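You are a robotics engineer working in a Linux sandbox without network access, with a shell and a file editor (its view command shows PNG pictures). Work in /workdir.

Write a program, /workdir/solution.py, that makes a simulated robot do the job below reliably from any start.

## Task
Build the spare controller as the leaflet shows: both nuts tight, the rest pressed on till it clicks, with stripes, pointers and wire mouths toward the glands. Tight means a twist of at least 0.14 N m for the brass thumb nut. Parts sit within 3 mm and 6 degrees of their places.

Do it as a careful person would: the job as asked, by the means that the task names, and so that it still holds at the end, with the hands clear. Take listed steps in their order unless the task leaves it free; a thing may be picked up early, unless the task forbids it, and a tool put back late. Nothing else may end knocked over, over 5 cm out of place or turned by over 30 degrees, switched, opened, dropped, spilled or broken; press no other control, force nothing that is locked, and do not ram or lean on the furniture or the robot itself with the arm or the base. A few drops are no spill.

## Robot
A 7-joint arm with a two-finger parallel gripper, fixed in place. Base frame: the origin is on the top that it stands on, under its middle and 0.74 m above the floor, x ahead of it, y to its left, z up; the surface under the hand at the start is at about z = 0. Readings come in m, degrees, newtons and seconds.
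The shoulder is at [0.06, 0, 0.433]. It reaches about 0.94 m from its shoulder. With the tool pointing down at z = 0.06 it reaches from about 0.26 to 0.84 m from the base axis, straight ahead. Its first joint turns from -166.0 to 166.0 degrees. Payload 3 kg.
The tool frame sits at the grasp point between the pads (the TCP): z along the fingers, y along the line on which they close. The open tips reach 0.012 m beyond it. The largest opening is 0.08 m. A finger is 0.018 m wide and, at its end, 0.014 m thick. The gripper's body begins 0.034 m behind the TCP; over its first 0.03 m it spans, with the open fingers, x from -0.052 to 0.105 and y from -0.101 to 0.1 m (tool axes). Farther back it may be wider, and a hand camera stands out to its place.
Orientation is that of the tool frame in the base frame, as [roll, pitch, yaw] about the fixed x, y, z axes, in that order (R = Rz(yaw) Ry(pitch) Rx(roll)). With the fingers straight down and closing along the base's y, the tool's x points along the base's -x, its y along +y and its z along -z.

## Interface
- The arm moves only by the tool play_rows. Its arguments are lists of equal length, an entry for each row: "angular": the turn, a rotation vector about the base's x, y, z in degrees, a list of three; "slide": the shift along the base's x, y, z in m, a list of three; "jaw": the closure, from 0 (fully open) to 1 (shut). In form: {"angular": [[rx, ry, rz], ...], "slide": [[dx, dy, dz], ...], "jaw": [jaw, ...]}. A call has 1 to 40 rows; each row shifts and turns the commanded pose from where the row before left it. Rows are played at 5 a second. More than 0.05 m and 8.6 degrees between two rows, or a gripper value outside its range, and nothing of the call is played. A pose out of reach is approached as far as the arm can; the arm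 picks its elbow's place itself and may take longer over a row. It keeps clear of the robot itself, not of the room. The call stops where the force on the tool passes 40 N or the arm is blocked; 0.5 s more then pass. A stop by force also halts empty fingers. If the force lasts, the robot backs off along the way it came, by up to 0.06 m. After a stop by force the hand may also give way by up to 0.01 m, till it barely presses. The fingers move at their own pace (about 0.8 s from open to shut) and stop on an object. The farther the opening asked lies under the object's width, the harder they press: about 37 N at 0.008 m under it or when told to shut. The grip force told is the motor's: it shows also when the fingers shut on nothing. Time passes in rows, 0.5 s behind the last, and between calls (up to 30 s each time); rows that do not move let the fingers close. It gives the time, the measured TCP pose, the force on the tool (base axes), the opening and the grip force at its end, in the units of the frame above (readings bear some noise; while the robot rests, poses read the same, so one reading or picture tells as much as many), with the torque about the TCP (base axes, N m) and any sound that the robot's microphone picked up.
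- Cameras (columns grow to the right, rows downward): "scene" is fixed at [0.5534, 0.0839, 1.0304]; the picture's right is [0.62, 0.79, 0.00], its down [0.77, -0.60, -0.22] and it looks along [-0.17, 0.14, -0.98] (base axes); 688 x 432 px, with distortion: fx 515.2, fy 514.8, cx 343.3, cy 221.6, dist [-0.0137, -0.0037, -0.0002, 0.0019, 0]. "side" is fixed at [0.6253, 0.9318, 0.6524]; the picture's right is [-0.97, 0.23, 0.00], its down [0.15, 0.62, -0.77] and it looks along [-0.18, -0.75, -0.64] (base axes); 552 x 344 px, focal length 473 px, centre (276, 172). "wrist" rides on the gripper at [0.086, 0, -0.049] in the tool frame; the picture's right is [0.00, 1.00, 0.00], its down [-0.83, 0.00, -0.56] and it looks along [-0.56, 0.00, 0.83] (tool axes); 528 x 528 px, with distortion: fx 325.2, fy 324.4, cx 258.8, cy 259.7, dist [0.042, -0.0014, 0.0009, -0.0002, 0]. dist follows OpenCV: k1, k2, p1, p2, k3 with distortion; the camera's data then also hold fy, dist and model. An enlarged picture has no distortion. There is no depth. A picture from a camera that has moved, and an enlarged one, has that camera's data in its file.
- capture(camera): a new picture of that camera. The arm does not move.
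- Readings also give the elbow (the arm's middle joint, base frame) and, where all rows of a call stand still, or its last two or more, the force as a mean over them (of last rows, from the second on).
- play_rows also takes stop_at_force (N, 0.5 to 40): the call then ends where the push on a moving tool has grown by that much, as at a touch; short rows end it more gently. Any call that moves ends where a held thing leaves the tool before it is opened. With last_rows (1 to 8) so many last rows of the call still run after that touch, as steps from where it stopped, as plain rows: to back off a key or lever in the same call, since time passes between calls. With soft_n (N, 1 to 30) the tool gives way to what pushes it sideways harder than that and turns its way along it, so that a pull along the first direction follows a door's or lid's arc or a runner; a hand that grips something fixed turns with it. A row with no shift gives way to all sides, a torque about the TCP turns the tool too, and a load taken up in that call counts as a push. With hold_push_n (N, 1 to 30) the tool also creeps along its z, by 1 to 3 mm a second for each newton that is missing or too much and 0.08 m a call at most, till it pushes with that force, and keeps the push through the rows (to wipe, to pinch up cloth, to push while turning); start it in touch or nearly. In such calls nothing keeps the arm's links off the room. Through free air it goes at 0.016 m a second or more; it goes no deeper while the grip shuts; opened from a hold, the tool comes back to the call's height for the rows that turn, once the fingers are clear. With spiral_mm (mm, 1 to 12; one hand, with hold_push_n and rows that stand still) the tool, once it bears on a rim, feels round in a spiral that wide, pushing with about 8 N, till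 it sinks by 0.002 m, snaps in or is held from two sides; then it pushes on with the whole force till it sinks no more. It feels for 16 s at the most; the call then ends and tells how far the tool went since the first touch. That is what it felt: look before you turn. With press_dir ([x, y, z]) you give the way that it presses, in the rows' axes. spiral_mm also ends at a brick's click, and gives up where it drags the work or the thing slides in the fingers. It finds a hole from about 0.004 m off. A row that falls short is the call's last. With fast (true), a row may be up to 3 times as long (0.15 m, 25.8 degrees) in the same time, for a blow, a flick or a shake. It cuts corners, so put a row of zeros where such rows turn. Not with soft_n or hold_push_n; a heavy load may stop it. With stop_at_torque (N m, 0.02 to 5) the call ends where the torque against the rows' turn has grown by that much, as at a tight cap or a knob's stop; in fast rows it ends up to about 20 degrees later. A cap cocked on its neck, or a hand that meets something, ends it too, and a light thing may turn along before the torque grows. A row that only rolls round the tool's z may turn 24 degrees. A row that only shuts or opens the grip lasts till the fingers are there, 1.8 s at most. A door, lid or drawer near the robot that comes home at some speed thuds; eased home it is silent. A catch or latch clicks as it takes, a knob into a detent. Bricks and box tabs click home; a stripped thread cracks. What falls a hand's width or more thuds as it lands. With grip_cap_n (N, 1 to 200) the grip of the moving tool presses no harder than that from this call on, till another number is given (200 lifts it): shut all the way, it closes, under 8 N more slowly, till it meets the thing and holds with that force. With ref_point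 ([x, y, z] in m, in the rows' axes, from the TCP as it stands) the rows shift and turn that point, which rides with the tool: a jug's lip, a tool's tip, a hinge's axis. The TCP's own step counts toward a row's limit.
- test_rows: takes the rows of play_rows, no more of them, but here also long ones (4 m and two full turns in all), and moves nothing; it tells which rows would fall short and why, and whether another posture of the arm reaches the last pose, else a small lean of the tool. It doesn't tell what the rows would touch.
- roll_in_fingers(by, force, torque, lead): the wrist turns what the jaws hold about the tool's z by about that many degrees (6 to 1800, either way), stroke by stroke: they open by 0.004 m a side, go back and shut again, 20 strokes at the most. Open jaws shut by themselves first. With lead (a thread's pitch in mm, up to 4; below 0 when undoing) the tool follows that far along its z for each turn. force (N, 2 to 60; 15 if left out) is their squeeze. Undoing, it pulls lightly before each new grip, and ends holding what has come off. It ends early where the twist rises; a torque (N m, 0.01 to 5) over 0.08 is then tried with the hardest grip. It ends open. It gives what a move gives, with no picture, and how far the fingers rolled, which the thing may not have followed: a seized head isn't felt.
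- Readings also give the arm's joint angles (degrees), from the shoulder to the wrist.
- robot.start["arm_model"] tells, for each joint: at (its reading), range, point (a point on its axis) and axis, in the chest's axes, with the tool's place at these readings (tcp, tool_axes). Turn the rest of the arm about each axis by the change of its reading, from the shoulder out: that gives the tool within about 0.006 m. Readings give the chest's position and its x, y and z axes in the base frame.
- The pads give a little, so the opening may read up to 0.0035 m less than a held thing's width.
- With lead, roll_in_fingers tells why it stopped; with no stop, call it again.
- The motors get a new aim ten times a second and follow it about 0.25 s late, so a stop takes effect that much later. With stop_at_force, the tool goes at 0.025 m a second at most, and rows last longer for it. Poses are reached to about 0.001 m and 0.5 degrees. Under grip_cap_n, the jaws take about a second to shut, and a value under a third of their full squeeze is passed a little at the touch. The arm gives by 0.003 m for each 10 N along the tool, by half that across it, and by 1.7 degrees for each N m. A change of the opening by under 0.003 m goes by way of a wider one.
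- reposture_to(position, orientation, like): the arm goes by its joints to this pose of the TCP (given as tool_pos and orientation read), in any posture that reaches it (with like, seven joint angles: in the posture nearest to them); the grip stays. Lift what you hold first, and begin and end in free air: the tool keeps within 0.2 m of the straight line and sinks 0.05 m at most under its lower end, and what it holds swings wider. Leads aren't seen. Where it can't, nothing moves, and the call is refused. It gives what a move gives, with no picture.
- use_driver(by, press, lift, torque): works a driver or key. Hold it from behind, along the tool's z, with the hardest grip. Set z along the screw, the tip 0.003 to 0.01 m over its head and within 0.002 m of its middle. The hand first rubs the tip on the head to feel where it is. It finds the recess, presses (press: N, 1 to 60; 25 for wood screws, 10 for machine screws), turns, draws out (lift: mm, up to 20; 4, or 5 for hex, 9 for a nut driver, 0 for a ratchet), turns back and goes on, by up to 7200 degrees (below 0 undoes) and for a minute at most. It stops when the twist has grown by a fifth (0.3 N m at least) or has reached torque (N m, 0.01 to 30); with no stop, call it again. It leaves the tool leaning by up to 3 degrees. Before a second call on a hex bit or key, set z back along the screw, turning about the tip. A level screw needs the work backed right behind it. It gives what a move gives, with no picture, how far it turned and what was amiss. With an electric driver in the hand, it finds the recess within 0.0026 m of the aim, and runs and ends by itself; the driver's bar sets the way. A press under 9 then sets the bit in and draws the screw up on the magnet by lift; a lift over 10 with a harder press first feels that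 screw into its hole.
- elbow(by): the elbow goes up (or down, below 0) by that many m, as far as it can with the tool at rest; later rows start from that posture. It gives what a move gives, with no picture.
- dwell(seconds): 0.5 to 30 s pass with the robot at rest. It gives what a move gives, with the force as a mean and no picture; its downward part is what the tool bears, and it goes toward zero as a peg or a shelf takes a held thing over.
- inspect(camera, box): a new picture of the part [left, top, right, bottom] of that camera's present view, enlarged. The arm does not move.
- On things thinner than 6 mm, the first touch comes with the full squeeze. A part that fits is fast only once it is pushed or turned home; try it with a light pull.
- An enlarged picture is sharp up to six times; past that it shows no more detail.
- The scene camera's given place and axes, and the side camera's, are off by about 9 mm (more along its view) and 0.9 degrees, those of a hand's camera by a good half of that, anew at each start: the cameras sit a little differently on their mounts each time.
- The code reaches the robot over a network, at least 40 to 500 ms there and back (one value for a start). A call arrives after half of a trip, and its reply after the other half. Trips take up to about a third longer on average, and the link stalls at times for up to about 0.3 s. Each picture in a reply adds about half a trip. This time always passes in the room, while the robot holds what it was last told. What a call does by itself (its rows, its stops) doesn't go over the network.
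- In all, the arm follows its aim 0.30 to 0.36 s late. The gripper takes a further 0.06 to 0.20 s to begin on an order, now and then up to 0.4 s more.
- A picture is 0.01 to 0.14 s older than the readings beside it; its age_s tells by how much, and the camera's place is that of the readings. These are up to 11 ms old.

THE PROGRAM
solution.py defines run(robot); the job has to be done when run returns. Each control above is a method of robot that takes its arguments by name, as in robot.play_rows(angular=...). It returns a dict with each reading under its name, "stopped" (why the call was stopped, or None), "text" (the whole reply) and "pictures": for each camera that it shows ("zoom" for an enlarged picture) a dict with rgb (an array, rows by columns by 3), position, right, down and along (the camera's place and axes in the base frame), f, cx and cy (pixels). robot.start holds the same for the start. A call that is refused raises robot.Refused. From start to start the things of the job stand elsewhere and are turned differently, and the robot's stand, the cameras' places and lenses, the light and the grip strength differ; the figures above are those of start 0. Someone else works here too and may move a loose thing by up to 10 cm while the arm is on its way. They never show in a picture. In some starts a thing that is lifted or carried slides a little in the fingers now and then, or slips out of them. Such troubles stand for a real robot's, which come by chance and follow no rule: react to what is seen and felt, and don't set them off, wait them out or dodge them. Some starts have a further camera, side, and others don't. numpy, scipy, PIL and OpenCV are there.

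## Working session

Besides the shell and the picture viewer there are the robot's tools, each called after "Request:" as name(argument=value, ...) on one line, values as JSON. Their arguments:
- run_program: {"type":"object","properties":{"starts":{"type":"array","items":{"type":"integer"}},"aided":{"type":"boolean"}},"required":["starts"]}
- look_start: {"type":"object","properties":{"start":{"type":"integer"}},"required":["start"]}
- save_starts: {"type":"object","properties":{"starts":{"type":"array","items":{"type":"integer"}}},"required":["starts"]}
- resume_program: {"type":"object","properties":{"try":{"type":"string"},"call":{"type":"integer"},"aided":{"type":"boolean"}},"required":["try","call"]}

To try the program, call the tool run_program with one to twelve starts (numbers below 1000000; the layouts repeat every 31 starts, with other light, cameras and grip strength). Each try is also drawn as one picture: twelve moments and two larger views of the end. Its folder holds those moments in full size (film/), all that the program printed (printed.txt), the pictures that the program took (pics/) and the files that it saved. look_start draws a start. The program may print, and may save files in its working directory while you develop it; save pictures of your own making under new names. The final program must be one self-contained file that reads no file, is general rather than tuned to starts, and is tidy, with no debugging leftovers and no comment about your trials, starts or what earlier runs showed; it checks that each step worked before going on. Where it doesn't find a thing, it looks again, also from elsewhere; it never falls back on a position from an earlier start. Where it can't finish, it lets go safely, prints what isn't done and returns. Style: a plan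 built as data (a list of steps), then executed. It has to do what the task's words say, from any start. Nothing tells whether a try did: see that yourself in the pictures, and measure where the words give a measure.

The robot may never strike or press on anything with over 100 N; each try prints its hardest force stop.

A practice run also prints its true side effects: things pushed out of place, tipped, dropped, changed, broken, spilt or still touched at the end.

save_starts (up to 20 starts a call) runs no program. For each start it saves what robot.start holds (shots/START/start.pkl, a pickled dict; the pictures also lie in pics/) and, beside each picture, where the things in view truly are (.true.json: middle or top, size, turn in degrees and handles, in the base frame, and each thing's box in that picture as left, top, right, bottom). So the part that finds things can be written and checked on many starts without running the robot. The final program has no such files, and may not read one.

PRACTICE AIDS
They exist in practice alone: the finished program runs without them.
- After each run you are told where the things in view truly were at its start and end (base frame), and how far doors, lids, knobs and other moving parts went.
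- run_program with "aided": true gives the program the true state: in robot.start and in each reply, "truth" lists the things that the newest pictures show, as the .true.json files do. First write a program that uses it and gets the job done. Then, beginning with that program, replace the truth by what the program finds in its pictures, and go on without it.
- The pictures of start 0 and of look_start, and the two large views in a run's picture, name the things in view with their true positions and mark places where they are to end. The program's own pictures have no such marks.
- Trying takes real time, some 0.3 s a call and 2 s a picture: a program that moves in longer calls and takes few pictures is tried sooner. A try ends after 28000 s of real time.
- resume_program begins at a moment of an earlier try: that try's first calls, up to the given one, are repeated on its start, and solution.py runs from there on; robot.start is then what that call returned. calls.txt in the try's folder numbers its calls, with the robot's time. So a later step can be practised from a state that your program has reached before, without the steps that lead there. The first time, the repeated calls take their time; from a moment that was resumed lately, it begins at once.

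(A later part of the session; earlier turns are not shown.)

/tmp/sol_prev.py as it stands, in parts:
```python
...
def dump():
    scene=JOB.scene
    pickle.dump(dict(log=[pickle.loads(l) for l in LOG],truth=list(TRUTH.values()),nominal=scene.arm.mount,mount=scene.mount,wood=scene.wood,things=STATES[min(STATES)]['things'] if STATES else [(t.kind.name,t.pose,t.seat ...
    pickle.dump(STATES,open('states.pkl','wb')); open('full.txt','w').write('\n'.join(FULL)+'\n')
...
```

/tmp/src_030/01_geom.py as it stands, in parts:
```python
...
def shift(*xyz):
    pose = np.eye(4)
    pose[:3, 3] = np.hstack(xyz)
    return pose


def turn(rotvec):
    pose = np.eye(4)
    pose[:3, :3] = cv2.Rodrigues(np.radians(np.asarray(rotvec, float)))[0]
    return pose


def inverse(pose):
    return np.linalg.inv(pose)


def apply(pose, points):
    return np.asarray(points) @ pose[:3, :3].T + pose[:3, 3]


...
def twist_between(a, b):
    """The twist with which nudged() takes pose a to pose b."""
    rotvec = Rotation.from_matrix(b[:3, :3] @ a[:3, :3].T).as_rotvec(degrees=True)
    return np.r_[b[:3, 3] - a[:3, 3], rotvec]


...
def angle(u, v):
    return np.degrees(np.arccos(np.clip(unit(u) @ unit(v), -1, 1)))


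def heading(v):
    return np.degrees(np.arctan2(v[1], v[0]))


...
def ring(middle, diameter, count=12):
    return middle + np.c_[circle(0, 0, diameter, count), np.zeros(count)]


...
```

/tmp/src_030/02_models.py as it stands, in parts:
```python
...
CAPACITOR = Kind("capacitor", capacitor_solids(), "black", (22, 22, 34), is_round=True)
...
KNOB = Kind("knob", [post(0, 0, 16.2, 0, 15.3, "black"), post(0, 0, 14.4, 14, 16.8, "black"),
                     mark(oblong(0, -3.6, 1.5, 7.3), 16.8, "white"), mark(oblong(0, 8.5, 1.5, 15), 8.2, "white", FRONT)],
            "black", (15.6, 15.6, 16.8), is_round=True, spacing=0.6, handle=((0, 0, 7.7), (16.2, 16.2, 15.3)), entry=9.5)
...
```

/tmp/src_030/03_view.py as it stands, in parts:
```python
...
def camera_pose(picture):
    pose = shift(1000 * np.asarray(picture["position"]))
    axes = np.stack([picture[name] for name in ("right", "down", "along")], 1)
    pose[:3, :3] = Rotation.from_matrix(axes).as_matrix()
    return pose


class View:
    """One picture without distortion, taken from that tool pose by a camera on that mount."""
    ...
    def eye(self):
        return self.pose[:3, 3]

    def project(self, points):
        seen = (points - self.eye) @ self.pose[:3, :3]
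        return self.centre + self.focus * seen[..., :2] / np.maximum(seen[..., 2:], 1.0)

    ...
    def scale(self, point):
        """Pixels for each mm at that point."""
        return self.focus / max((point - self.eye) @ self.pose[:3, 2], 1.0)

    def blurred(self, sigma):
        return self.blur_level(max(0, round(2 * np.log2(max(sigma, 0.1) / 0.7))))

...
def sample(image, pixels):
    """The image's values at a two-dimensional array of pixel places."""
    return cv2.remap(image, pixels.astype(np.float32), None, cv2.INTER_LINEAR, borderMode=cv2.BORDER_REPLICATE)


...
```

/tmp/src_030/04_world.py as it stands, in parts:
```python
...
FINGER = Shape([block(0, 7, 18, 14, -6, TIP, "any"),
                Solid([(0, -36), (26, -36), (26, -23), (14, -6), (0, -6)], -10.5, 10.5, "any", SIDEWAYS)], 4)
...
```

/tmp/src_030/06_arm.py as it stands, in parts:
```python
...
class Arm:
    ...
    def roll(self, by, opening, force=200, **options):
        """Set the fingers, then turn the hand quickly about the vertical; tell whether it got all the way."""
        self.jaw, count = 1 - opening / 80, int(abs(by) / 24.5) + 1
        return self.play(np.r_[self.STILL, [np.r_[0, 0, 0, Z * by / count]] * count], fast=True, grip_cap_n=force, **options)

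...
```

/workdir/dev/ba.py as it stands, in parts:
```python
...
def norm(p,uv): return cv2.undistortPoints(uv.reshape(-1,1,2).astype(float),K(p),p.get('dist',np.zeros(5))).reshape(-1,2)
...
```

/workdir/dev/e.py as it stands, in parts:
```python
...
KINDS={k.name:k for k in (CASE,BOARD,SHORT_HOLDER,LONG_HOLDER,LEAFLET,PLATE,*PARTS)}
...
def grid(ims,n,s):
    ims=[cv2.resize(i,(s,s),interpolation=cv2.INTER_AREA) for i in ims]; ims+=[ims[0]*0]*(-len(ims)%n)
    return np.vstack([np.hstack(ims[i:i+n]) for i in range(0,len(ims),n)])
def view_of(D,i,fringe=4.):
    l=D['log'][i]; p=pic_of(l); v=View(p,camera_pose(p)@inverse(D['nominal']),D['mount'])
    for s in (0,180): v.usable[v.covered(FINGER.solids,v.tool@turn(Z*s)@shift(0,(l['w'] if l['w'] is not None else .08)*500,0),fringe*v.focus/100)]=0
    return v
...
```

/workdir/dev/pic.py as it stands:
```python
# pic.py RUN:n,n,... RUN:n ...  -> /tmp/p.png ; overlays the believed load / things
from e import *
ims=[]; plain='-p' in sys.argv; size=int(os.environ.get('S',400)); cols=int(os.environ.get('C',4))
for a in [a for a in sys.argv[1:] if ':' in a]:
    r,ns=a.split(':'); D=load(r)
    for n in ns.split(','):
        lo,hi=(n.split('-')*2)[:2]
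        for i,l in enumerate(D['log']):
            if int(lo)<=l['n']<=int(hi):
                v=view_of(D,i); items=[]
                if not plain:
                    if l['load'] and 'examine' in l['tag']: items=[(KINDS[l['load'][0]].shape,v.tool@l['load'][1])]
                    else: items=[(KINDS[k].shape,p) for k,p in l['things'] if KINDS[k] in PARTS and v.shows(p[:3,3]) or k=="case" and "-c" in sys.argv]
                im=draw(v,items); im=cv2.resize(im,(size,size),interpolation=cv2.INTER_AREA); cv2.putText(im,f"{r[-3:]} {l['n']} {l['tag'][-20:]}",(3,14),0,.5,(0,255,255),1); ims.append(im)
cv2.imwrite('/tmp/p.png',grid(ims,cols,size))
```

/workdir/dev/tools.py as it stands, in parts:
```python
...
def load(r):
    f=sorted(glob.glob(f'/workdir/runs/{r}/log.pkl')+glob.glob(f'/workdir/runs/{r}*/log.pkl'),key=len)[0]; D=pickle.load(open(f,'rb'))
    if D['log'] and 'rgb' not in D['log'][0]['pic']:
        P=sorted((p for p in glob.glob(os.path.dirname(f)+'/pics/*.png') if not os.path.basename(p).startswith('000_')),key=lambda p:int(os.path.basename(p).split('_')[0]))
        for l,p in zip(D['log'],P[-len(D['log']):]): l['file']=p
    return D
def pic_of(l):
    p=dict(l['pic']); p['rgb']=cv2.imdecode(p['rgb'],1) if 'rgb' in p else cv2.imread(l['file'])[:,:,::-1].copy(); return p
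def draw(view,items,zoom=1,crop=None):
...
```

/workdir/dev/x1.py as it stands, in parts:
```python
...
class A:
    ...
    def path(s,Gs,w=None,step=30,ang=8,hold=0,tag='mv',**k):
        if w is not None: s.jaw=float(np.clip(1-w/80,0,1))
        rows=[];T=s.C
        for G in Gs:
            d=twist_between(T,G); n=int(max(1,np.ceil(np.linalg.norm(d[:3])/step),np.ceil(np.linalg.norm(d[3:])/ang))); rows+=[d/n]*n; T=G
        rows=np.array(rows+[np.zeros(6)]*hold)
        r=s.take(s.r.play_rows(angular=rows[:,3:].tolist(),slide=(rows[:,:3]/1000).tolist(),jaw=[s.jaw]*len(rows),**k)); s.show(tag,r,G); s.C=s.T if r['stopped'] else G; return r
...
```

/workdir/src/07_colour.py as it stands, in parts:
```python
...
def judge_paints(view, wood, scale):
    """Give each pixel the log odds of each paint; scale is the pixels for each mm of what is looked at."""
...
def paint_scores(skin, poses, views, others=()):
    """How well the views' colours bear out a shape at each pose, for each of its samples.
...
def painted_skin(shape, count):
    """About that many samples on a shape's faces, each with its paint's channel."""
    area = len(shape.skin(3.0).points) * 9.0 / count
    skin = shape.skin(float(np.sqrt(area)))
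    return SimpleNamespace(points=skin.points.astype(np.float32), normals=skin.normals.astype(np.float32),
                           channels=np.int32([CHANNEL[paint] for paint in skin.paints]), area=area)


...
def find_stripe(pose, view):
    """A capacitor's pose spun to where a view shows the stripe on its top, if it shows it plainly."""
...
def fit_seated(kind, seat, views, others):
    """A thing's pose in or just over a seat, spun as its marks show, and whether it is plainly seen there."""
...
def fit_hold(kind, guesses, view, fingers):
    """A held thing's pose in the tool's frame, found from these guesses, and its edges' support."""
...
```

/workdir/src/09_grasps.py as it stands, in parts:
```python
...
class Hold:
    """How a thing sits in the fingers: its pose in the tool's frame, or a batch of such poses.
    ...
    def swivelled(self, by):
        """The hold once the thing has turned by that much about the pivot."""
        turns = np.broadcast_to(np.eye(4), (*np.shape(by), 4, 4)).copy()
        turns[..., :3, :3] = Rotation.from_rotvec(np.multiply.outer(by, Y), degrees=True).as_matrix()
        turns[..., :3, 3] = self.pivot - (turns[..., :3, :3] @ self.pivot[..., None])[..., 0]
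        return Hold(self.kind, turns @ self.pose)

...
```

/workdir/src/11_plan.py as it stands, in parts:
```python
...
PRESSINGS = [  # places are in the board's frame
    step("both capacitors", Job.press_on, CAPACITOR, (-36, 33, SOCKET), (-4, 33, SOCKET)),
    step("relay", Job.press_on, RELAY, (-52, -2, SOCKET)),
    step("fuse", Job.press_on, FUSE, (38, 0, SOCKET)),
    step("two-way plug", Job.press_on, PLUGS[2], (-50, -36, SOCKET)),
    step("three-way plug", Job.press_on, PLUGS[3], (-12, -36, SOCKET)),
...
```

```bash
cd /workdir; S=450 C=3 python3 dev/pic.py 031_start111:255-272; dev/sq 031_start111 "both knobs" | head -70
```

```text
>> grasp knob [314. 283. 9.] 0.3 lean 0 w 16 bite 7.5 spare 6.0 
>> grasp knob [323. 167. 9.] 0.8 lean 0 w 16 bite 7.5 spare 6.0 
>> confirm knob [ 0.2 0.3 -0. -0. 0. 1.8] 0.36 1.76 err [ 0.5 -0. -0.2] yaw 1 tilt 0/0
>> hold knob moved [ 0.6 -0. 0.3 0.2 1.2 1. ] 0.43 lean -1 err [-0. 0.1 0.1] yaw -0 tilt 1/0
648 1574 press_in/enter 15 {s4} [541.5 319. 39.9] t1 w14.8 heard: snap | sr 15: F
>> enter knob True [0.3 0.4 0.2 0. 0.1 0.1]
>> seated knob 2 True [-0.3 -0.1 0.5 0.6 -0.4 0.4] 0.51 1.81 err [-0.3 -0.6 0. ] yaw 0 tilt 1/0 click
>> grasp knob [323. 167. 9.] 0.8 lean 0 w 16 bite 7.5 spare 6.0 
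>> confirm knob [-0.4 0.1 0. -0. 0. 1.1] 0.42 1.82 err [ 0.2 -0.1 -0. ] yaw 1 tilt 0/0
>> hold knob moved [-0.2 -0.1 0.6 0.1 0.6 -0.2] 0.32 lean -1 err [0. 0.6 0.1] yaw -27 tilt 1/0
674 1624 press_in/enter 15 {s4} [574.3 318.1 49.6] t1 w15.1 sr 7: F
675 1631 press_in/enter 3 {SPIRAL 10 4} [573.9 318.7 40.6] t1 w15.1 went: [0.0007, 0.0004, 0.0001] | SANK
>> enter knob True [ 0.1 0.8 0.3 -0.4 0.3 0. ]
676 1634 press_in 13 {s24} [573.8 318.7 40.5] t1 w15.1 sr 13: F
681 1641 press_with_tips 1 {g200} [577.6 320. 113.7] t0 w0.0 
684 1652 press_with_tips 30 {s32} [576.6 318.4 55.4] t0 w0.0 heard: snap | sr 30: F
685 1655 press_with_tips 10 [576.5 317.9 114.2] t0 w0.0 
>> seated knob 2 True [-0.3 -0.4 0.7 -0.4 0.3 18.8] 0.52 1.88 err [-0.2 -0.9 0.2] yaw 1 tilt 1/0 click
>> seated knob 4 True [-0.3 -0.4 0.7 -0.3 0.2 18.9] 0.51 1.77 err [-0.3 -0.9 0.2] yaw 1 tilt 0/0 click
>> both knobs: the knob doesn't sit in its place
>> grasp knob [577. 318. 35.] 0.4 lean -0 w 16 bite 8.8 spare 6.0 
>> confirm knob [-0.1 0.6 -0. 0. 0. -1.3] 0.49 1.49 err [-0.4 -0.3 0.2] yaw -1 tilt 0/0
>> hold knob moved [ 0.8 -0.1 0. -0. 1.3 -1.3] 0.36 lean -1 err [-0.9 0.9 0.3] yaw 0 tilt 1/0
714 1714 press_in/enter 15 {s4} [577.5 319.2 49.5] t1 w14.9 sr 5: F
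715 1717 press_in/enter 3 {SPIRAL 10 4} [576.2 319.2 39.6] t1 w14.9 went: [-0.0017, -0.0001, -0.0093] | heard: snap | SANK
>> enter knob True [-1. 0.7 0.3 -0. 0.1 0.2]
>> seated knob 2 True [ 0. 0.3 0.4 0.8 -0.3 -0.1] 0.46 1.75 err [ 0. -0.4 -0.1] yaw 1 tilt 1/0 click
```

View /tmp/p.png

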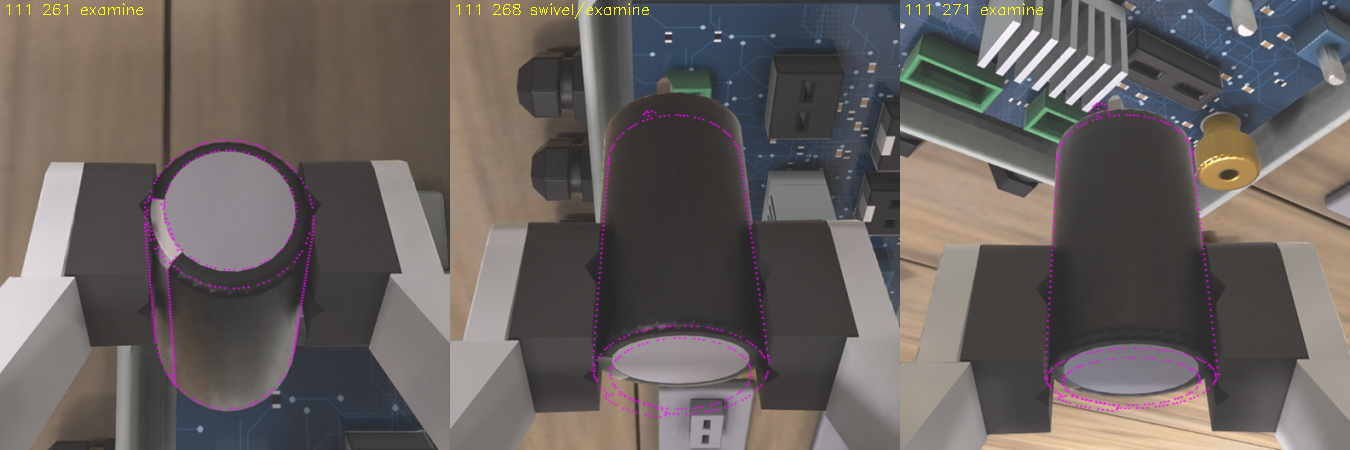

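```bash
cd /workdir/dev; cat > r5.py <<'EOF'
from e import *
ims=[]
for r in sorted(glob.glob('/workdir/runs/03[01]_*')):
    r=os.path.basename(r); D=load(r)
    for i,l in enumerate(D['log']):
        if 'examine' in l['tag'] and l['load'] and l['load'][0]=='knob':
            p=pic_of(l); tool=camera_pose(p)@inverse(D['nominal']); v=View(p,tool,D['mount']); H=l['load'][1]
            if abs(Hold(KNOB,H).lean)>35: continue
            judge_paints(v,D['wood'],v.scale(apply(tool@H,KNOB.shape.middle))); v.pose=D['mount']
            fingers=[(FINGER,turn(Z*s)@shift(0,7.5,0)) for s in (0,180)]
            pose,sup=fit_hold(KNOB,H[None],v,fingers); W=tool@pose
            T=[t for t in l['truth'] if 'control knob' in t['name']]
            if not T: continue
            t=min(T,key=lambda t:np.linalg.norm(np.array(t['centre'])*1000-W[:3,3]))
            if t['tilt']>6: continue
            err=(t['yaw']-heading(W[:3,0])+180)%360-180; spins=np.arange(-36,37,3)
            col=paint_scores(painted_skin(KNOB.shape,5000),[pose@turn(Z*s) for s in spins],[v],fingers).sum(1)
            side=angle(-pose[:3,1]*(1,1,0),X)
            print(r[-3:],l['n'],f'side {side:.0f} err {err:.0f} col {spins[col.argmax()]} {col.max()-col[12]:.0f}',np.int32(col-col[12])[::2])
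            if abs(err)>3 and len(ims)<8: ims.append(draw(v,[(KNOB.shape,pose)]))
cv2.imwrite('/tmp/p.png',grid(ims,4,400))
EOF
OMP_NUM_THREADS=1 python3 r5.py
```

```text
100 568 side 51 err 1 col 0 0 [-104  -97  -90  -84  -71  -32    0  -21  -39  -47  -57  -51  -51]
100 592 side 56 err -1 col 3 7 [-66 -68 -59 -55 -43 -15   0   0   1 -15 -17 -12 -14]
101 624 side 39 err -0 col 0 0 [-123 -120 -119 -105 -103  -50    0  -49  -86  -89  -79  -66  -64]
101 645 side 131 err -1 col 3 1 [ -9  -5  -8  -9  -7  -9   0  -4  -4 -12 -14 -13 -14]
102 673 side 41 err -2 col 0 0 [-128 -125 -116 -110  -99  -49    0  -41  -74  -72  -72  -63  -69]
102 675 side 40 err -0 col 0 0 [-132 -121 -114 -107  -98  -52    0  -43  -78  -77  -77  -63  -63]
102 698 side 61 err -1 col 0 0 [-86 -80 -76 -70 -45 -21   0 -11 -38 -55 -56 -49 -57]
103 668 side 170 err -0 col 3 4 [-32 -30 -25 -19 -13  -7   0  -1 -11 -26 -32 -30 -30]
103 689 side 131 err -0 col 0 0 [-50 -45 -36 -35 -32 -21   0  -9 -21 -38 -40 -40 -44]
104 1056 side 18 err 0 col 0 0 [-122 -116 -109 -104 -101  -49    0  -58 -104 -110 -112 -111 -115]
104 1079 side 50 err 0 col 0 0 [-66 -71 -58 -54 -48 -18   0 -34 -74 -81 -94 -90 -97]
105 729 side 30 err -2 col 0 0 [-122 -118 -110 -105  -96  -50    0  -40  -76  -92  -75  -62  -58]
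105 760 side 130 err 2 col -3 1 [-19 -22 -17 -13 -11  -1   0  -4 -10 -16 -14 -11 -13]
107 566 side 71 err 1 col 0 0 [-36 -40 -28 -25 -27 -13   0 -29 -44 -60 -68 -67 -68]
107 589 side 130 err -1 col 0 0 [-14 -12  -7  -5 -10  -6   0  -5 -14 -20 -23 -22 -18]
107 600 side 130 err -1 col -18 5 [ -1   0   1   5   0  -5   0   0  -5  -9  -9 -11 -10]
108 626 side 80 err -0 col 0 0 [-26 -22 -22 -20 -14 -11   0 -12 -24 -30 -40 -56 -63]
108 650 side 132 err -1 col 3 4 [ -2  -6 -12 -10  -9 -11   0   1  -2 -10 -14 -14 -13]
110 540 side 10 err 0 col 0 0 [-128 -130 -116 -113 -105  -51    0  -65 -114 -127 -129 -130 -128]
110 562 side 130 err 0 col 21 6 [-19 -17 -14 -13  -7   1   0  -3  -2  -1   0   0  -4]
111 645 side 91 err 0 col 0 0 [-26 -31 -23 -20 -12  -5   0 -15 -23 -37 -38 -48 -49]
111 671 side 100 err 27 col 24 14 [-11 -13 -12 -14 -14  -5   0   1   3   5  14   6  -9]
111 711 side 131 err -0 col 0 0 [-16 -17 -13 -15 -17  -4   0  -8 -18 -25 -29 -31 -32]
112 613 side 91 err 1 col 0 0 [-54 -43 -26 -23 -16  -9   0  -5 -10 -28 -33 -36 -42]
112 635 side 131 err -2 col 0 0 [ -9  -2  -8 -11 -15 -13   0  -8 -11 -10 -20 -16 -21]
113 675 side 121 err 0 col 0 0 [-10 -13  -8 -11  -4   0   0  -6  -1  -1  -3  -5  -3]
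113 725 side 131 err 1 col 0 0 [-27 -25 -13 -17 -12  -2   0  -9 -11 -16  -9  -4 -13]
```

```bash
cd /workdir/dev; cat > r6.py <<'EOF'
from e import *
import inspect
ims=[]; rows=[]
for r in sorted(glob.glob('/workdir/runs/0[23][0189]_*')):
    r=os.path.basename(r)
    try: D=load(r)
    except Exception: continue
    for i,l in enumerate(D['log']):
        if 'examine' in l['tag'] and l['load'] and l['load'][0]=='capacitor':
            H=l['load'][1]
            if Hold(CAPACITOR,H).lean<60 or 'swivel' in l['tag']: continue
            # truth: the error of the next upright view
            p=pic_of(l); tool=camera_pose(p)@inverse(D['nominal']); v=View(p,tool,D['mount'])
            judge_paints(v,D['wood'],v.scale(apply(tool@H,CAPACITOR.shape.middle))); v.pose=D['mount']
            fingers=[(FINGER,turn(Z*s)@shift(0,10.4,0)) for s in (0,180)]
            pose,sup=fit_hold(CAPACITOR,H[None],v,fingers)
            nxt=[m for m in D['log'][i+1:i+4] if m['load'] and m['load'][0]=='capacitor' and m['truth'] and abs(Hold(CAPACITOR,m['load'][1]).lean)<30]
            if not nxt: continue
            m=nxt[0]; T=[t for t in m['truth'] if 'capac' in t['name']]
            if not T: continue
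            t=min(T,key=lambda t:np.linalg.norm(np.array(t['centre'])*1000-m['tool'][:3,3]))
            if t['tilt']>35: continue
            up=Hold(CAPACITOR,pose); up=up.swivelled(up.lean-Hold(CAPACITOR,m['load'][1]).lean).pose
            err=(t['yaw']-heading((m['tool']@up)[:3,0])+180)%360-180
            new=find_stripe(pose,v); d=twist_between(np.eye(4),inverse(pose)@new)[5]
            print(r[:3],r[-3:],l['n'],f'need {err:.0f} found {d:.0f}', '  <<<' if abs(err-d)>9 else '')
            rows.append((v.blurred(0.7),v.project(apply(pose,np.array([ring(Z*33.9,dm,180) for dm in np.arange(17,23.1,.4)]))),err,r,l['n']))
            if abs(err-d)>9 and len(ims)<12: ims.append(draw(v,[(CAPACITOR.shape,pose)]))
pickle.dump([(sample(a,b),*c) for a,b,*c in rows],open('/tmp/rings.pkl','wb'))
cv2.imwrite('/tmp/p.png',grid(ims,4,400))
EOF
OMP_NUM_THREADS=1 python3 r6.py
```

```text
Traceback (most recent call last):
  File "/workdir/dev/r6.py", line 9, in <module>
    if 'examine' in l['tag'] and l['load'] and l['load'][0]=='capacitor':
                    ~^^^^^^^
KeyError: 'tag'
```

```bash
cd /workdir/dev; sed -i "s/if 'examine' in l\['tag'\] and/if 'examine' in l.get('tag','') and/; s/0\[23\]\[0189\]_/0[23]*_/" r6.py; OMP_NUM_THREADS=1 python3 r6.py | awk '{printf "%s | ", $0; if (NR%3==0) print ""}'
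```

```text
Traceback (most recent call last):
  File "/workdir/dev/r6.py", line 21, in <module>
    t=min(T,key=lambda t:np.linalg.norm(np.array(t['centre'])*1000-m['tool'][:3,3]))
  File "/workdir/dev/r6.py", line 21, in <lambda>
    t=min(T,key=lambda t:np.linalg.norm(np.array(t['centre'])*1000-m['tool'][:3,3]))
                                                                   ~~~~~~~~~^^^^^^
TypeError: 'NoneType' object is not subscriptable
```

```bash
cd /workdir/dev; sed -i "s/m=nxt\[0\]; /m=nxt[0]; m['tool']=camera_pose(m['pic'])@inverse(D['nominal']); /" r6.py; OMP_NUM_THREADS=1 python3 r6.py | awk '{printf "%s | ", $0; if (NR%3==0) print ""}'
```

```text
026 t93 532 need 7 found -0  | 026 t93 588 need -5 found 2  | 026 t93 590 need -5 found -0  | 
026 t95 336 need -13 found -4   <<< | 026 t95 338 need -9 found -0   <<< | 026 t95 400 need -5 found -2  | 
026 t95 434 need 12 found -2   <<< | 026 t95 503 need -4 found -0  | 026 t96 286 need -5 found -2  | 
026 t96 320 need -0 found -2  | 026 t96 322 need -0 found 2  | 026 t97 334 need 11 found 2   <<< | 
026 t97 369 need 5 found 2  | 026 t99 286 need -2 found -0  | 026 t99 288 need -1 found -0  | 
026 t99 349 need -3 found -0  | 026 t99 351 need -2 found -0  | 030 100 324 need 5 found -0  | 
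030 100 376 need -6 found -2  | 030 101 278 need 15 found 2   <<< | 030 101 309 need -6 found 2  | 
030 102 263 need 14 found -0   <<< | 030 102 338 need 6 found -0  | 030 102 407 need 2 found -0  | 
030 103 273 need 5 found -0  | 030 103 442 need 5 found 4  | 030 104 353 need 14 found -2   <<< | 
030 104 455 need 2 found -2  | 030 105 393 need -4 found 2  | 030 105 449 need -4 found -0  | 
030 105 451 need -4 found -0  | 030 106 284 need -1 found -0  | 030 106 351 need -11 found -2   <<< | 
030 106 353 need -11 found -2   <<< | 030 106 428 need 0 found -0  | 031 107 321 need 15 found 10  | 
031 107 353 need 4 found -0  | 031 108 287 need -0 found 2  | 031 108 325 need 4 found -0  | 
031 110 298 need -3 found -2  | 031 110 331 need -13 found -2   <<< | 031 111 261 need -5 found 34   <<< | 
031 111 327 need -5 found -4  | 031 111 382 need -3 found -0  | 031 112 309 need -13 found -0   <<< | 
031 112 311 need -11 found -0   <<< | 031 112 351 need 12 found 2   <<< | 031 113 299 need -5 found -4  | 
031 113 364 need -4 found -0  | 
```

```bash
cd /workdir/dev; cat > t.py <<'EOF'
from e import *
R=pickle.load(open('/tmp/rings.pkl','rb'))
spins=np.arange(0,360,2)
out=[]
for im,err,r,n in R:
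    light=np.log(im[[6,8,10]].mean(2).min(0)+4); light=np.clip(light-np.median(light),0,.4)
    window=(np.abs(spins-180)<26)-.5*(np.abs(spins-180)<52)
    c=np.array([np.roll(window,k-90)@light for k in range(180)])/13
    b=c.argmax(); out.append(f"{r[-3:]} {n} best {(spins[b]+90+180)%360-180} {c[b]:.2f} prior {c[135]:.2f}")
    if n in(261,321) and r[:3]=='031': cv2.imwrite(f'/tmp/ring{n}.png',cv2.resize(np.uint8(im[...,::-1]),None,fx=6,fy=8,interpolation=0)); print(np.int32(light*100)[110:175])
print(' | '.join(out))
cv2.imwrite('/tmp/p.png',np.vstack([cv2.imread(f'/tmp/ring{n}.png') for n in (261,321)]))
EOF
python3 t.py
```

```text
[ 3  1  3  4  3  3  3  2  3  3  3  4  4  5  4  4 36 40 40 40 40 40 40 40 40 40 40 40 40 40 40 40 40 40 40 40 40 40 40 40 40 40 40  2  2  0  2  0  0  0  0  0  0  0  0  0  0  0  0  0  0  0  0  0  0]
[ 0  0  0  0  0  0  0  0  0  0  0  0  0  0  1  9 13  4  0  0 15 22 13  4  0  0  0  0  0  5 23 40 40 40 40 40 40 40 19 17 15 14 21 21 20 20 20 21 19 17 16 17 17 13 12 10  8  6 11  3  3  3  2  1  3]
t93 532 best 0 0.34 prior 0.34 | t93 588 best 2 0.30 prior 0.30 | t93 590 best 0 0.29 prior 0.29 | t95 336 best -4 0.33 prior 0.33 | t95 338 best 0 0.34 prior 0.34 | t95 400 best -2 0.36 prior 0.36 | t95 434 best -2 0.27 prior 0.27 | t95 503 best -2 0.35 prior 0.35 | t96 286 best -2 0.32 prior 0.31 | t96 320 best -2 0.34 prior 0.34 | t96 322 best 2 0.30 prior 0.29 | t97 334 best 2 0.33 prior 0.33 | t97 369 best 2 0.29 prior 0.29 | t99 286 best -2 0.36 prior 0.36 | t99 288 best -2 0.36 prior 0.36 | t99 349 best -4 0.33 prior 0.33 | t99 351 best -2 0.35 prior 0.35 | 100 324 best 0 0.37 prior 0.37 | 100 376 best -2 0.35 prior 0.35 | 101 278 best 2 0.31 prior 0.31 | 101 309 best 2 0.31 prior 0.31 | 102 263 best -2 0.36 prior 0.36 | 102 338 best -2 0.35 prior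 0.35 | 102 407 best -2 0.34 prior 0.34 | 103 273 best 0 0.32 prior 0.32 | 103 442 best 4 0.31 prior 0.28 | 104 353 best -2 0.30 prior 0.29 | 104 455 best -2 0.32 prior 0.32 | 105 393 best 2 0.23 prior 0.22 | 105 449 best -2 0.34 prior 0.34 | 105 451 best -2 0.34 prior 0.34 | 106 284 best -2 0.33 prior 0.33 | 106 351 best -2 0.34 prior 0.34 | 106 353 best -2 0.33 prior 0.33 | 106 428 best 0 0.35 prior 0.35 | 107 321 best 10 0.34 prior 0.25 | 107 353 best 0 0.32 prior 0.32 | 108 287 best 2 0.30 prior 0.30 | 108 325 best 0 0.34 prior 0.34 | 110 298 best -2 0.34 prior 0.34 | 110 331 best -2 0.34 prior 0.34 | 111 261 best 34 0.19 prior 0.06 | 111 327 best -6 0.35 prior 0.29 | 111 382 best -2 0.35 prior 0.35 | 112 309 best -4 0.35 prior 0.35 | 112 311 best -2 0.35 prior 0.35 | 112 351 best 2 0.19 prior 0.18 | 113 299 best -4 0.35 prior 0.29 | 113 364 best -2 0.35 prior 0.35
```

```bash
cd /workdir; dev/sq 031_start107 "fuse" | head -50; echo; dev/sq 031_start108 "fuse" | head -50; echo;  dev/sq 031_start108 "two-way" | head -30; echo; dev/show 031_start110 205 232 | cut -c1-200
```

```text
>> grasp fuse [ 799. -267. 5.] 21.6 lean -105 w 22 bite 0.0 spare 11.0 ROUGH
>> grasp fuse [ 799. -267. 5.] 21.6 lean -105 w 22 bite 0.0 spare 11.0 ROUGH
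>> confirm fuse [-0.3 -0.5 -0. 0. 0. -0.3] 0.59 2.07 err [ 0.8 -0.4 0.7] yaw -0 tilt 90/89
>> move table
433 1071 set_down 21 {s2.5} [ 376.1 -357.5 17. ] t15 w27.6 sr 15: F
>> fuse: the fuse isn't where it was put
>> study yellow [ 378. -355. 15.] fuse [ 375. -353. 5.] t90 err [ 0.6 -0.3 0.7] yaw -0 tilt 90/89 like 2.02 sup 0.51
>> grasp fuse [ 375. -353. 5.] 5.3 lean 90 w 29 bite 7.3 spare 6.0 
>> grasp fuse [ 375. -353. 5.] 5.3 lean 90 w 29 bite 7.3 spare 6.0 
>> confirm fuse [-0.7 -0.4 -0. 0. 0. 0. ] 0.59 2.1 err [-0. -0.7 0.7] yaw -0 tilt 90/89
>> hold fuse moved [ 0.5 -0.3 -0.2 0.1 2.7 -0.2] 0.49 lean 87 err [ 0.5 -0.4 0.4] yaw 0 tilt 52/54
466 1141 swivel 1 {g4} [446.5 -93.5 35.7] t32 w29.1 
467 1147 swivel 26 {s10} [461.6 -79.1 53.4] t0 w29.2 
>> hold fuse moved [ 4.7 -0.2 2.6 0.6 11.4 -0.2] 0.5 lean -11 err [1. 0.3 0.1] yaw 0 tilt 11/10
>> hold fuse moved [-0.1 -0.1 0.2 0.1 -0.8 0. ] 0.48 lean -11 err [0.9 0.2 0.1] yaw 0 tilt 1/1
475 1161 press_in/enter 13 {s4} [486.2 -7.6 62.4] t11 w28.4 sr 7: F
476 1178 press_in/enter 3 {SPIRAL 10 4} [484.5 -10.3 55.3] t11 w28.4 went: [-0.0018, -0.0026, -0.0064] | heard: snap
>> enter fuse True [-1.1 -2.8 -1.5 0.2 0.1 -1.2]
>> seated fuse 2 True [-0.3 -0.4 1.8 1.9 -0.7 0. ] 0.63 1.72 err [ 0.3 -0.6 0.7] yaw 0 tilt 2/2 click

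>> grasp fuse [405. 293. 4.] 5.7 lean 90 w 29 bite 7.3 spare 6.0 
>> confirm fuse [-0.2 -0.1 -0. -0. -0. -0.1] 0.53 2.01 err [-0.2 -0. 0.2] yaw 0 tilt 90/89
>> hold fuse moved [ 1.4 0.5 -0.3 -0.1 1. 0.2] 0.51 lean 89 err [-1.3 -0.8 0.6] yaw 0 tilt 44/44
479 1252 swivel 1 {g4} [439.2 23.2 41. ] t44 w29.1 
480 1259 swivel 29 {s10} [450.7 35.4 56.3] t0 w29.1 
>> hold fuse moved [ 3.5 0.1 2.3 0. 2.9 -0. ] 0.5 lean -3 err [-1.9 -0. 0.1] yaw 0 tilt 3/3
>> hold fuse moved [-0.5 0. 0.4 0. -0.2 -0. ] 0.48 lean -3 err [-0.1 -1.3 -0.1] yaw -0 tilt 0/0
488 1276 press_in/enter 13 {s4} [519.5 49.3 62.5] t3 w27.8 sr 8: F
489 1288 press_in/enter 3 {SPIRAL 10 4} [516.5 52.6 56.8] t2 w27.8 went: [-0.0033, 0.0032, -0.0056] | SANK
>> enter fuse True [-2.9 3.1 0.5 -0.4 -0.3 -1.1]
490 1291 press_in 13 {s24} [516.4 52.5 56.2] t2 w27.8 heard: snap | sr 11: F
>> seated fuse 2 True [ 0.1 0.4 0.9 -4.1 -2.5 0. ] 0.56 1.68 err [-0.5 0.1 -0.6] yaw -0 tilt 5/5 click
>> seated fuse 4 True [ 0.1 0.5 1.2 -4.1 -2.6 0.1] 0.56 1.7 err [-0.5 0.1 -0.3] yaw -0 tilt 5/5 click
504 1318 press_with_tips 1 {g200} [521.2 48.2 118.7] t0 w0.2 
506 1328 press_with_tips 28 {s32} [521.9 45.7 59.1] t0 w0.2 sr 27: F
507 1331 press_with_tips 10 [519.6 48.5 117.8] t0 w0.2 
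>> seated fuse 2 True [ 0.3 0.1 0. -1. -0.5 0.1] 0.54 1.81 err [-0.1 0.4 -0.4] yaw -0 tilt 1/1 

>> grasp 2-way plug [225. 43. 16.] 5.7 lean 45 w 16 bite 8.8 spare 6.0 
>> confirm 2-way plug [ 0.3 0.7 0. -0. -0. 0. ] 0.53 2.12 err [-0.1 1.4 0.2] yaw 0 tilt 0/0
>> two-way plug: the 2-way plug wasn't caught by the fingers
>> study green [232. 95. 22.] 2-way plug [231. 96. 16.] t0 err [-0.9 0.6 -0. ] yaw 1 tilt 0/0 like 1.96 sup 0.41
>> grasp 2-way plug [231. 96. 16.] 5.7 lean 45 w 16 bite 8.8 spare 6.0 
>> confirm 2-way plug [ 0.2 0.3 0. -0. -0. 0.1] 0.53 2.1 err [-0.7 0.9 -0. ] yaw 1 tilt 0/0
>> hold 2-way plug moved [ 1.6 0.1 -1.6 -0. -1.4 0.1] 0.44 lean 46 err [-2. -0.7 0.9] yaw 0 tilt 46/45
549 1423 swivel 1 {g4} [493.6 -36.6 33.7] t1 w15.9 
550 1428 swivel 21 {s10} [503.6 -26.3 43.2] t0 w15.9 
>> hold 2-way plug moved [5.6 0.5 4.1 0.2 3.6 0. ] 0.4 lean -4 err [-1.1 0.6 0. ] yaw 0 tilt 4/6
>> hold 2-way plug moved [ 0.1 0.1 -0. 0.1 0.9 -0.1] 0.43 lean -5 err [-0.5 -0.8 -0.8] yaw -0 tilt 1/2
559 1445 press_in/enter 13 {s4} [555.2 137.1 51.8] t5 w15.2 sr 9: F
560 1454 press_in/enter 3 {SPIRAL 10 4} [554.7 136.8 48.7] t4 w15.2 went: [-0.0006, -0.0001, -0.0025] | SANK
>> enter 2-way plug True [-0.1 -1.1 2.9 -0.2 -0.8 -0.7]
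561 1458 press_in 15 {s24} [554.8 137.1 45.5] t4 w15.2 heard: snap | sr 14: F
>> seated 2-way plug 2 True [ 0.2 0.2 0.3 -0.4 -0.6 -0.5] 0.48 2.16 err [-0.4 0.5 -0.3] yaw 0 tilt 1/1 click

205 523 screw 8  [389.1 371.3 100.8] t0 F[-0.2, -0.3, 0.6] w29.6 
>> seated thumb nut 2 True [-0.1 -0.7 -0.4 -0.5 -0.1  3.4] 0.35 2.03 err [ 0.5  0.4 -0.1] yaw 0 tilt 0/0 
>> grasp thumb nut [464. 129.   9.] 1.4 lean -0 w 19 bite 7.3 spare 6.0 
212 541 pick/go reposture_to  [467.  128.3  83.1] t0 F[-0.2, 0.1, 0.2] w29.6 
213 543 pick 1 {g200} [467.1 128.2  83. ] t0 F[-0.6, 0.4, -0.5] w31.0 
>> confirm thumb nut [-0.1  0.9  0.  -0.  -0.   0.1] 0.39 2.12 err [-0.   1.5 -0.9] yaw 0 tilt 0/0
215 546 pick/come_down 9 {s5} [467.3 129.6  54. ] t0 F[-1.0, -0.1, 0.4] w31.0 
>> settled [ 0.33  0.49  0.89 -0.01 -0.1  -0.04]
216 550 pick 16 {s4} [466.7 129.3  23.7] t0 F[0.1, 0.5, 0.2] w31.0 
217 551 pick 1 {g200} [466.6 129.3  23.6] t0 F[0.0, -0.5, 0.1] w0.2 
218 552 pick 1 {g200} [466.6 129.3  23.6] t0 F[0.6, -0.5, 0.9] w30.9 
>> both nuts tight: the thumb nut wasn't caught by the fingers
>> study brass [464. 130.  15.] None sup None
>> study brass [525. 173.  13.] thumb nut [525. 171.   9.] t0 err [ 0.2  0.1 -0.7] yaw 0 tilt 0/0 like 1.90 sup 0.38
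>> grasp thumb nut [525. 171.   9.] 1.4 lean 0 w 19 bite 7.3 spare 6.0 
```

```bash
cd /workdir; dev/sq 031_start113 "fuse" | head -70; dev/sq 031_start110 "last" | head -70
```

```text
>> grasp fuse [249. 25. 5.] 12.4 lean 60 w 29 bite 2.9 spare 6.0 
>> confirm fuse [ 0.8 -0.3 -0. -0. -0. 0. ] 0.33 1.74 err [-0.3 -0.2 0.8] yaw -0 tilt 90/89
>> fuse: the fuse has slipped out of the fingers
>> study yellow [ 556. -190. 13.] fuse [ 559. -188. 5.] t90 err [-0.7 0.4 0.6] yaw 0 tilt 90/89 like 1.82 sup 0.44
>> grasp fuse [ 559. -188. 5.] 18.3 lean -90 w 29 bite 2.9 spare 2.3 
>> confirm fuse [0.2 0.3 0. 0. 0. 0.1] 0.53 2.03 err [-0.5 0.7 0.6] yaw 0 tilt 90/89
>> move table
536 1266 set_down 15 {s2.5} [ 496.7 -295.7 18.3] t0 w28.2 sr 12: F
>> study yellow [ 489. -309. 5.] fuse [ 489. -309. 5.] t90 err [-0.2 -0.2 0.8] yaw 0 tilt 90/89 like 1.22 sup 0.49
>> grasp fuse [ 489. -309. 5.] 5.8 lean 90 w 29 bite 7.3 spare 6.0 
>> confirm fuse [-0.1 0.6 -0. 0. -0. -0. ] 0.53 1.95 err [-0.3 0.5 0.8] yaw 0 tilt 90/89
>> hold fuse moved [-0.4 0. 2.9 -0. 5.4 0. ] 0.49 lean 85 err [-0.5 -0.1 1. ] yaw 0 tilt 60/59
>> hold fuse moved [-0.2 0. 0.1 0. 0.2 -0.1] 0.57 lean 84 err [ 0.3 -0.6 0.7] yaw -0 tilt 44/44
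563 1324 swivel 1 {g4} [448.9 -91.4 44.3] t39 w28.9 
564 1330 swivel 27 {s10} [459.4 -79.3 56.8] t0 w29.1 
>> hold fuse moved [ 4.1 -0.1 1.3 -0. -6.4 -0.1] 0.54 lean 6 err [-0.2 -0.5 1. ] yaw 0 tilt 6/5
>> hold fuse moved [-0. -0. -0. -0. 0.2 -0. ] 0.55 lean 6 err [-0.4 -1. 0.6] yaw 0 tilt 0/1
571 1342 press_in/enter 13 {s4} [487.6 -4.7 62.1] t6 w28.2 sr 7: F
572 1356 press_in/enter 3 {SPIRAL 10 4} [487. -5.4 56.7] t7 w28.2 went: [-0.0006, -0.001, -0.005] | heard: snap | SANK
>> enter fuse True [-0.7 -1.2 0.7 -1.1 0.2 0.2]
>> seated fuse 2 True [-0.6 0.1 1.5 1.4 -0.1 0.1] 0.53 1.56 err [-0.8 0.6 0.3] yaw 0 tilt 1/1 click
>> seated capacitor 3 False [-0.6 0.1 0.1 -0.2 0.9 0.3] 0.32 0.26 err [ 0.2 0.9 -0.7] yaw 0 tilt 1/1 click
>> seated capacitor 2 True [-0.1 0.4 0.1 -0.1 0.4 -0.6] 0.45 0.41 err [ 0.6 1.2 -0.7] yaw -1 tilt 0/1 click
>> seated capacitor 3 False [ 0.2 0.1 0.5 -0.1 1.1 -0.8] 0.33 0.03 err [ 0.1 0.8 -0.3] yaw -1 tilt 1/1 click
>> seated capacitor 2 False [ 0.6 0.7 0.8 -0.2 0.8 -10.8] 0.44 0.03 err [ 0.3 1.4 -0. ] yaw -11 tilt 1/1 click
>> seated capacitor 4 True [ 0.2 0.4 0.7 -0.1 1. -0.1] 0.44 0.75 err [ 0.1 1.1 -0.1] yaw -0 tilt 1/1 click
>> seated relay 3 True [ 0.1 -0. 0.2 0.1 0.2 -0.1] 0.52 1.88 err [ 0.6 -0.1 -0.3] yaw -0 tilt 0/0 click
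>> seated fuse 3 True [ 0.6 -0. 1.1 0.1 0.8 0.1] 0.49 1.87 err [ 0.2 0.6 -0.3] yaw -0 tilt 1/1 click
>> seated 2-way plug 3 True [-0.7 0.5 1.1 0.5 1.5 -0.4] 0.33 2.1 err [-0.2 0.4 -0.5] yaw -1 tilt 2/1 click
>> seated 3-way plug 3 True [-0.1 0.3 0.7 1.5 0.2 -0. ] 0.35 2.13 err [0.3 1. 0.2] yaw -0 tilt 2/0 click
>> seated 4-way plug 3 True [ 0.4 0.4 0.1 1.7 -0.2 -0.2] 0.41 2.14 err [ 0.8 0.9 -0.4] yaw -0 tilt 2/0 click
>> seated knob 3 True [ 0.3 0.8 0. 2.5 -0.2 -1.9] 0.31 1.75 err [ 0.9 1. -0.1] yaw -3 tilt 3/0 click
>> seated knob 3 True [-0. 0.8 0.3 2.4 0.5 -2.5] 0.27 0.74 err [0.7 1. 0.1] yaw -3 tilt 3/0 click
>> The controller is built.
>> end 148 pictures 1903 s real 182 s cpu 469 MB
```

```bash
cd /workdir/dev; cat > t.py <<'EOF'
from e import *
import e as E
L={}
lk=likeness; fe=fit_edges
def l2(*a): L['l']=lk(*a); return L['l']
def f2(*a,**k): r=fe(*a,**k); L['s']=r[1].mean(); return r
E.likeness=l2; E.fit_edges=f2
for r in sorted(glob.glob('/workdir/runs/03[01]_*')):
    r=os.path.basename(r); D=load(r)
    idx=[i for i,l in enumerate(D['log']) if l['tag']=='' and l['n']>130 and any(t[0]=='circuit board' and t[1][2,3]>10 for t in l['things'])]
    if len(idx)<4: continue
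    i0=idx[:3]; T=D['log'][i0[0]]['things']; B=[t[1] for t in T if t[0]=='circuit board'][0]; out=[]
    views=[view_of(D,i) for i in i0]
    for v in views: judge_paints(v,D['wood'],v.scale(B[:3,3]))
    others=[(KINDS[t[0]].shape,t[1]) for t in T if t[0] in('circuit board','case')]
    for st in PRESSINGS:
        k=st.arguments[0]
        if k not in (CAPACITOR,KNOB): continue
        for pl in st.arguments[1:]:
            p,seen=E.fit_seated(k,B@shift(pl),views,others); out.append(f"{k.name[:3]} {L['s']:.2f} {L['l'][k.paint]:.2f}")
    print(r[-3:],' | '.join(out),flush=True)
EOF
OMP_NUM_THREADS=1 python3 t.py
```

```text
Traceback (most recent call last):
  File "/workdir/dev/t.py", line 20, in <module>
    p,seen=E.fit_seated(k,B@shift(pl),views,others); out.append(f"{k.name[:3]} {L['s']:.2f} {L['l'][k.paint]:.2f}")
                                                                                             ~^^^^^
KeyError: 'l'
```

```bash
cd /workdir/dev; sed -i "s/{L\['l'\]\[k.paint\]:.2f}/{lk(k.shape,p,views,others)[k.paint]:.2f}/" t.py; OMP_NUM_THREADS=1 python3 t.py; grep -h "seated cap" ../runs/03[01]*/full.txt | sed 's/\[[^]]*\]//' | awk '{print $6, $7}' | sort -k2 -n | head -20 | tr '\n' '|'
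```

```text
100 cap 0.10 -0.26 | cap 0.08 0.13 | kno 0.10 -1.93 | kno 0.09 -1.40
101 cap 0.08 0.10 | cap 0.08 -0.15 | kno 0.11 -1.90 | kno 0.10 -1.68
102 cap 0.07 0.33 | cap 0.09 -0.17 | kno 0.09 -1.74 | kno 0.07 -1.44
103 cap 0.12 0.21 | cap 0.09 0.38 | kno 0.10 -1.99 | kno 0.07 -1.77
104 cap 0.12 -1.39 | cap 0.18 -1.14 | kno 0.00 0.00 | kno 0.00 0.00
105 cap 0.07 -0.34 | cap 0.07 -0.01 | kno 0.07 -1.61 | kno 0.08 -1.47
106 cap 0.07 -0.15 | cap 0.08 -0.14 | kno 0.10 -1.98 | kno 0.08 -1.81
107 cap 0.10 0.16 | cap 0.09 0.10 | kno 0.11 -1.71 | kno 0.06 -1.51
108 cap 0.07 -0.04 | cap 0.06 -0.03 | kno 0.07 -2.02 | kno 0.08 -1.78
110 cap 0.05 -0.03 | cap 0.08 0.03 | kno 0.08 -1.82 | kno 0.05 -1.64
111 cap 0.07 -0.33 | cap 0.07 -0.40 | kno 0.07 -1.82 | kno 0.06 -1.61
112 cap 0.08 0.41 | cap 0.09 0.16 | kno 0.09 -1.94 | kno 0.09 -1.61
113 cap 0.07 0.29 | cap 0.08 0.31 | kno 0.09 -1.71 | kno 0.06 -1.37
0.33 0.03|0.44 0.03|0.42 0.2|0.42 0.2|0.47 0.2|0.32 0.26|0.43 0.26|0.41 0.27|0.45 0.29|0.47 0.29|0.45 0.31|0.45 0.41|0.48 0.45|0.46 0.46|0.45 0.47|0.44 0.49|0.53 0.5|0.41 0.51|0.48 0.57|0.41 0.59|
```

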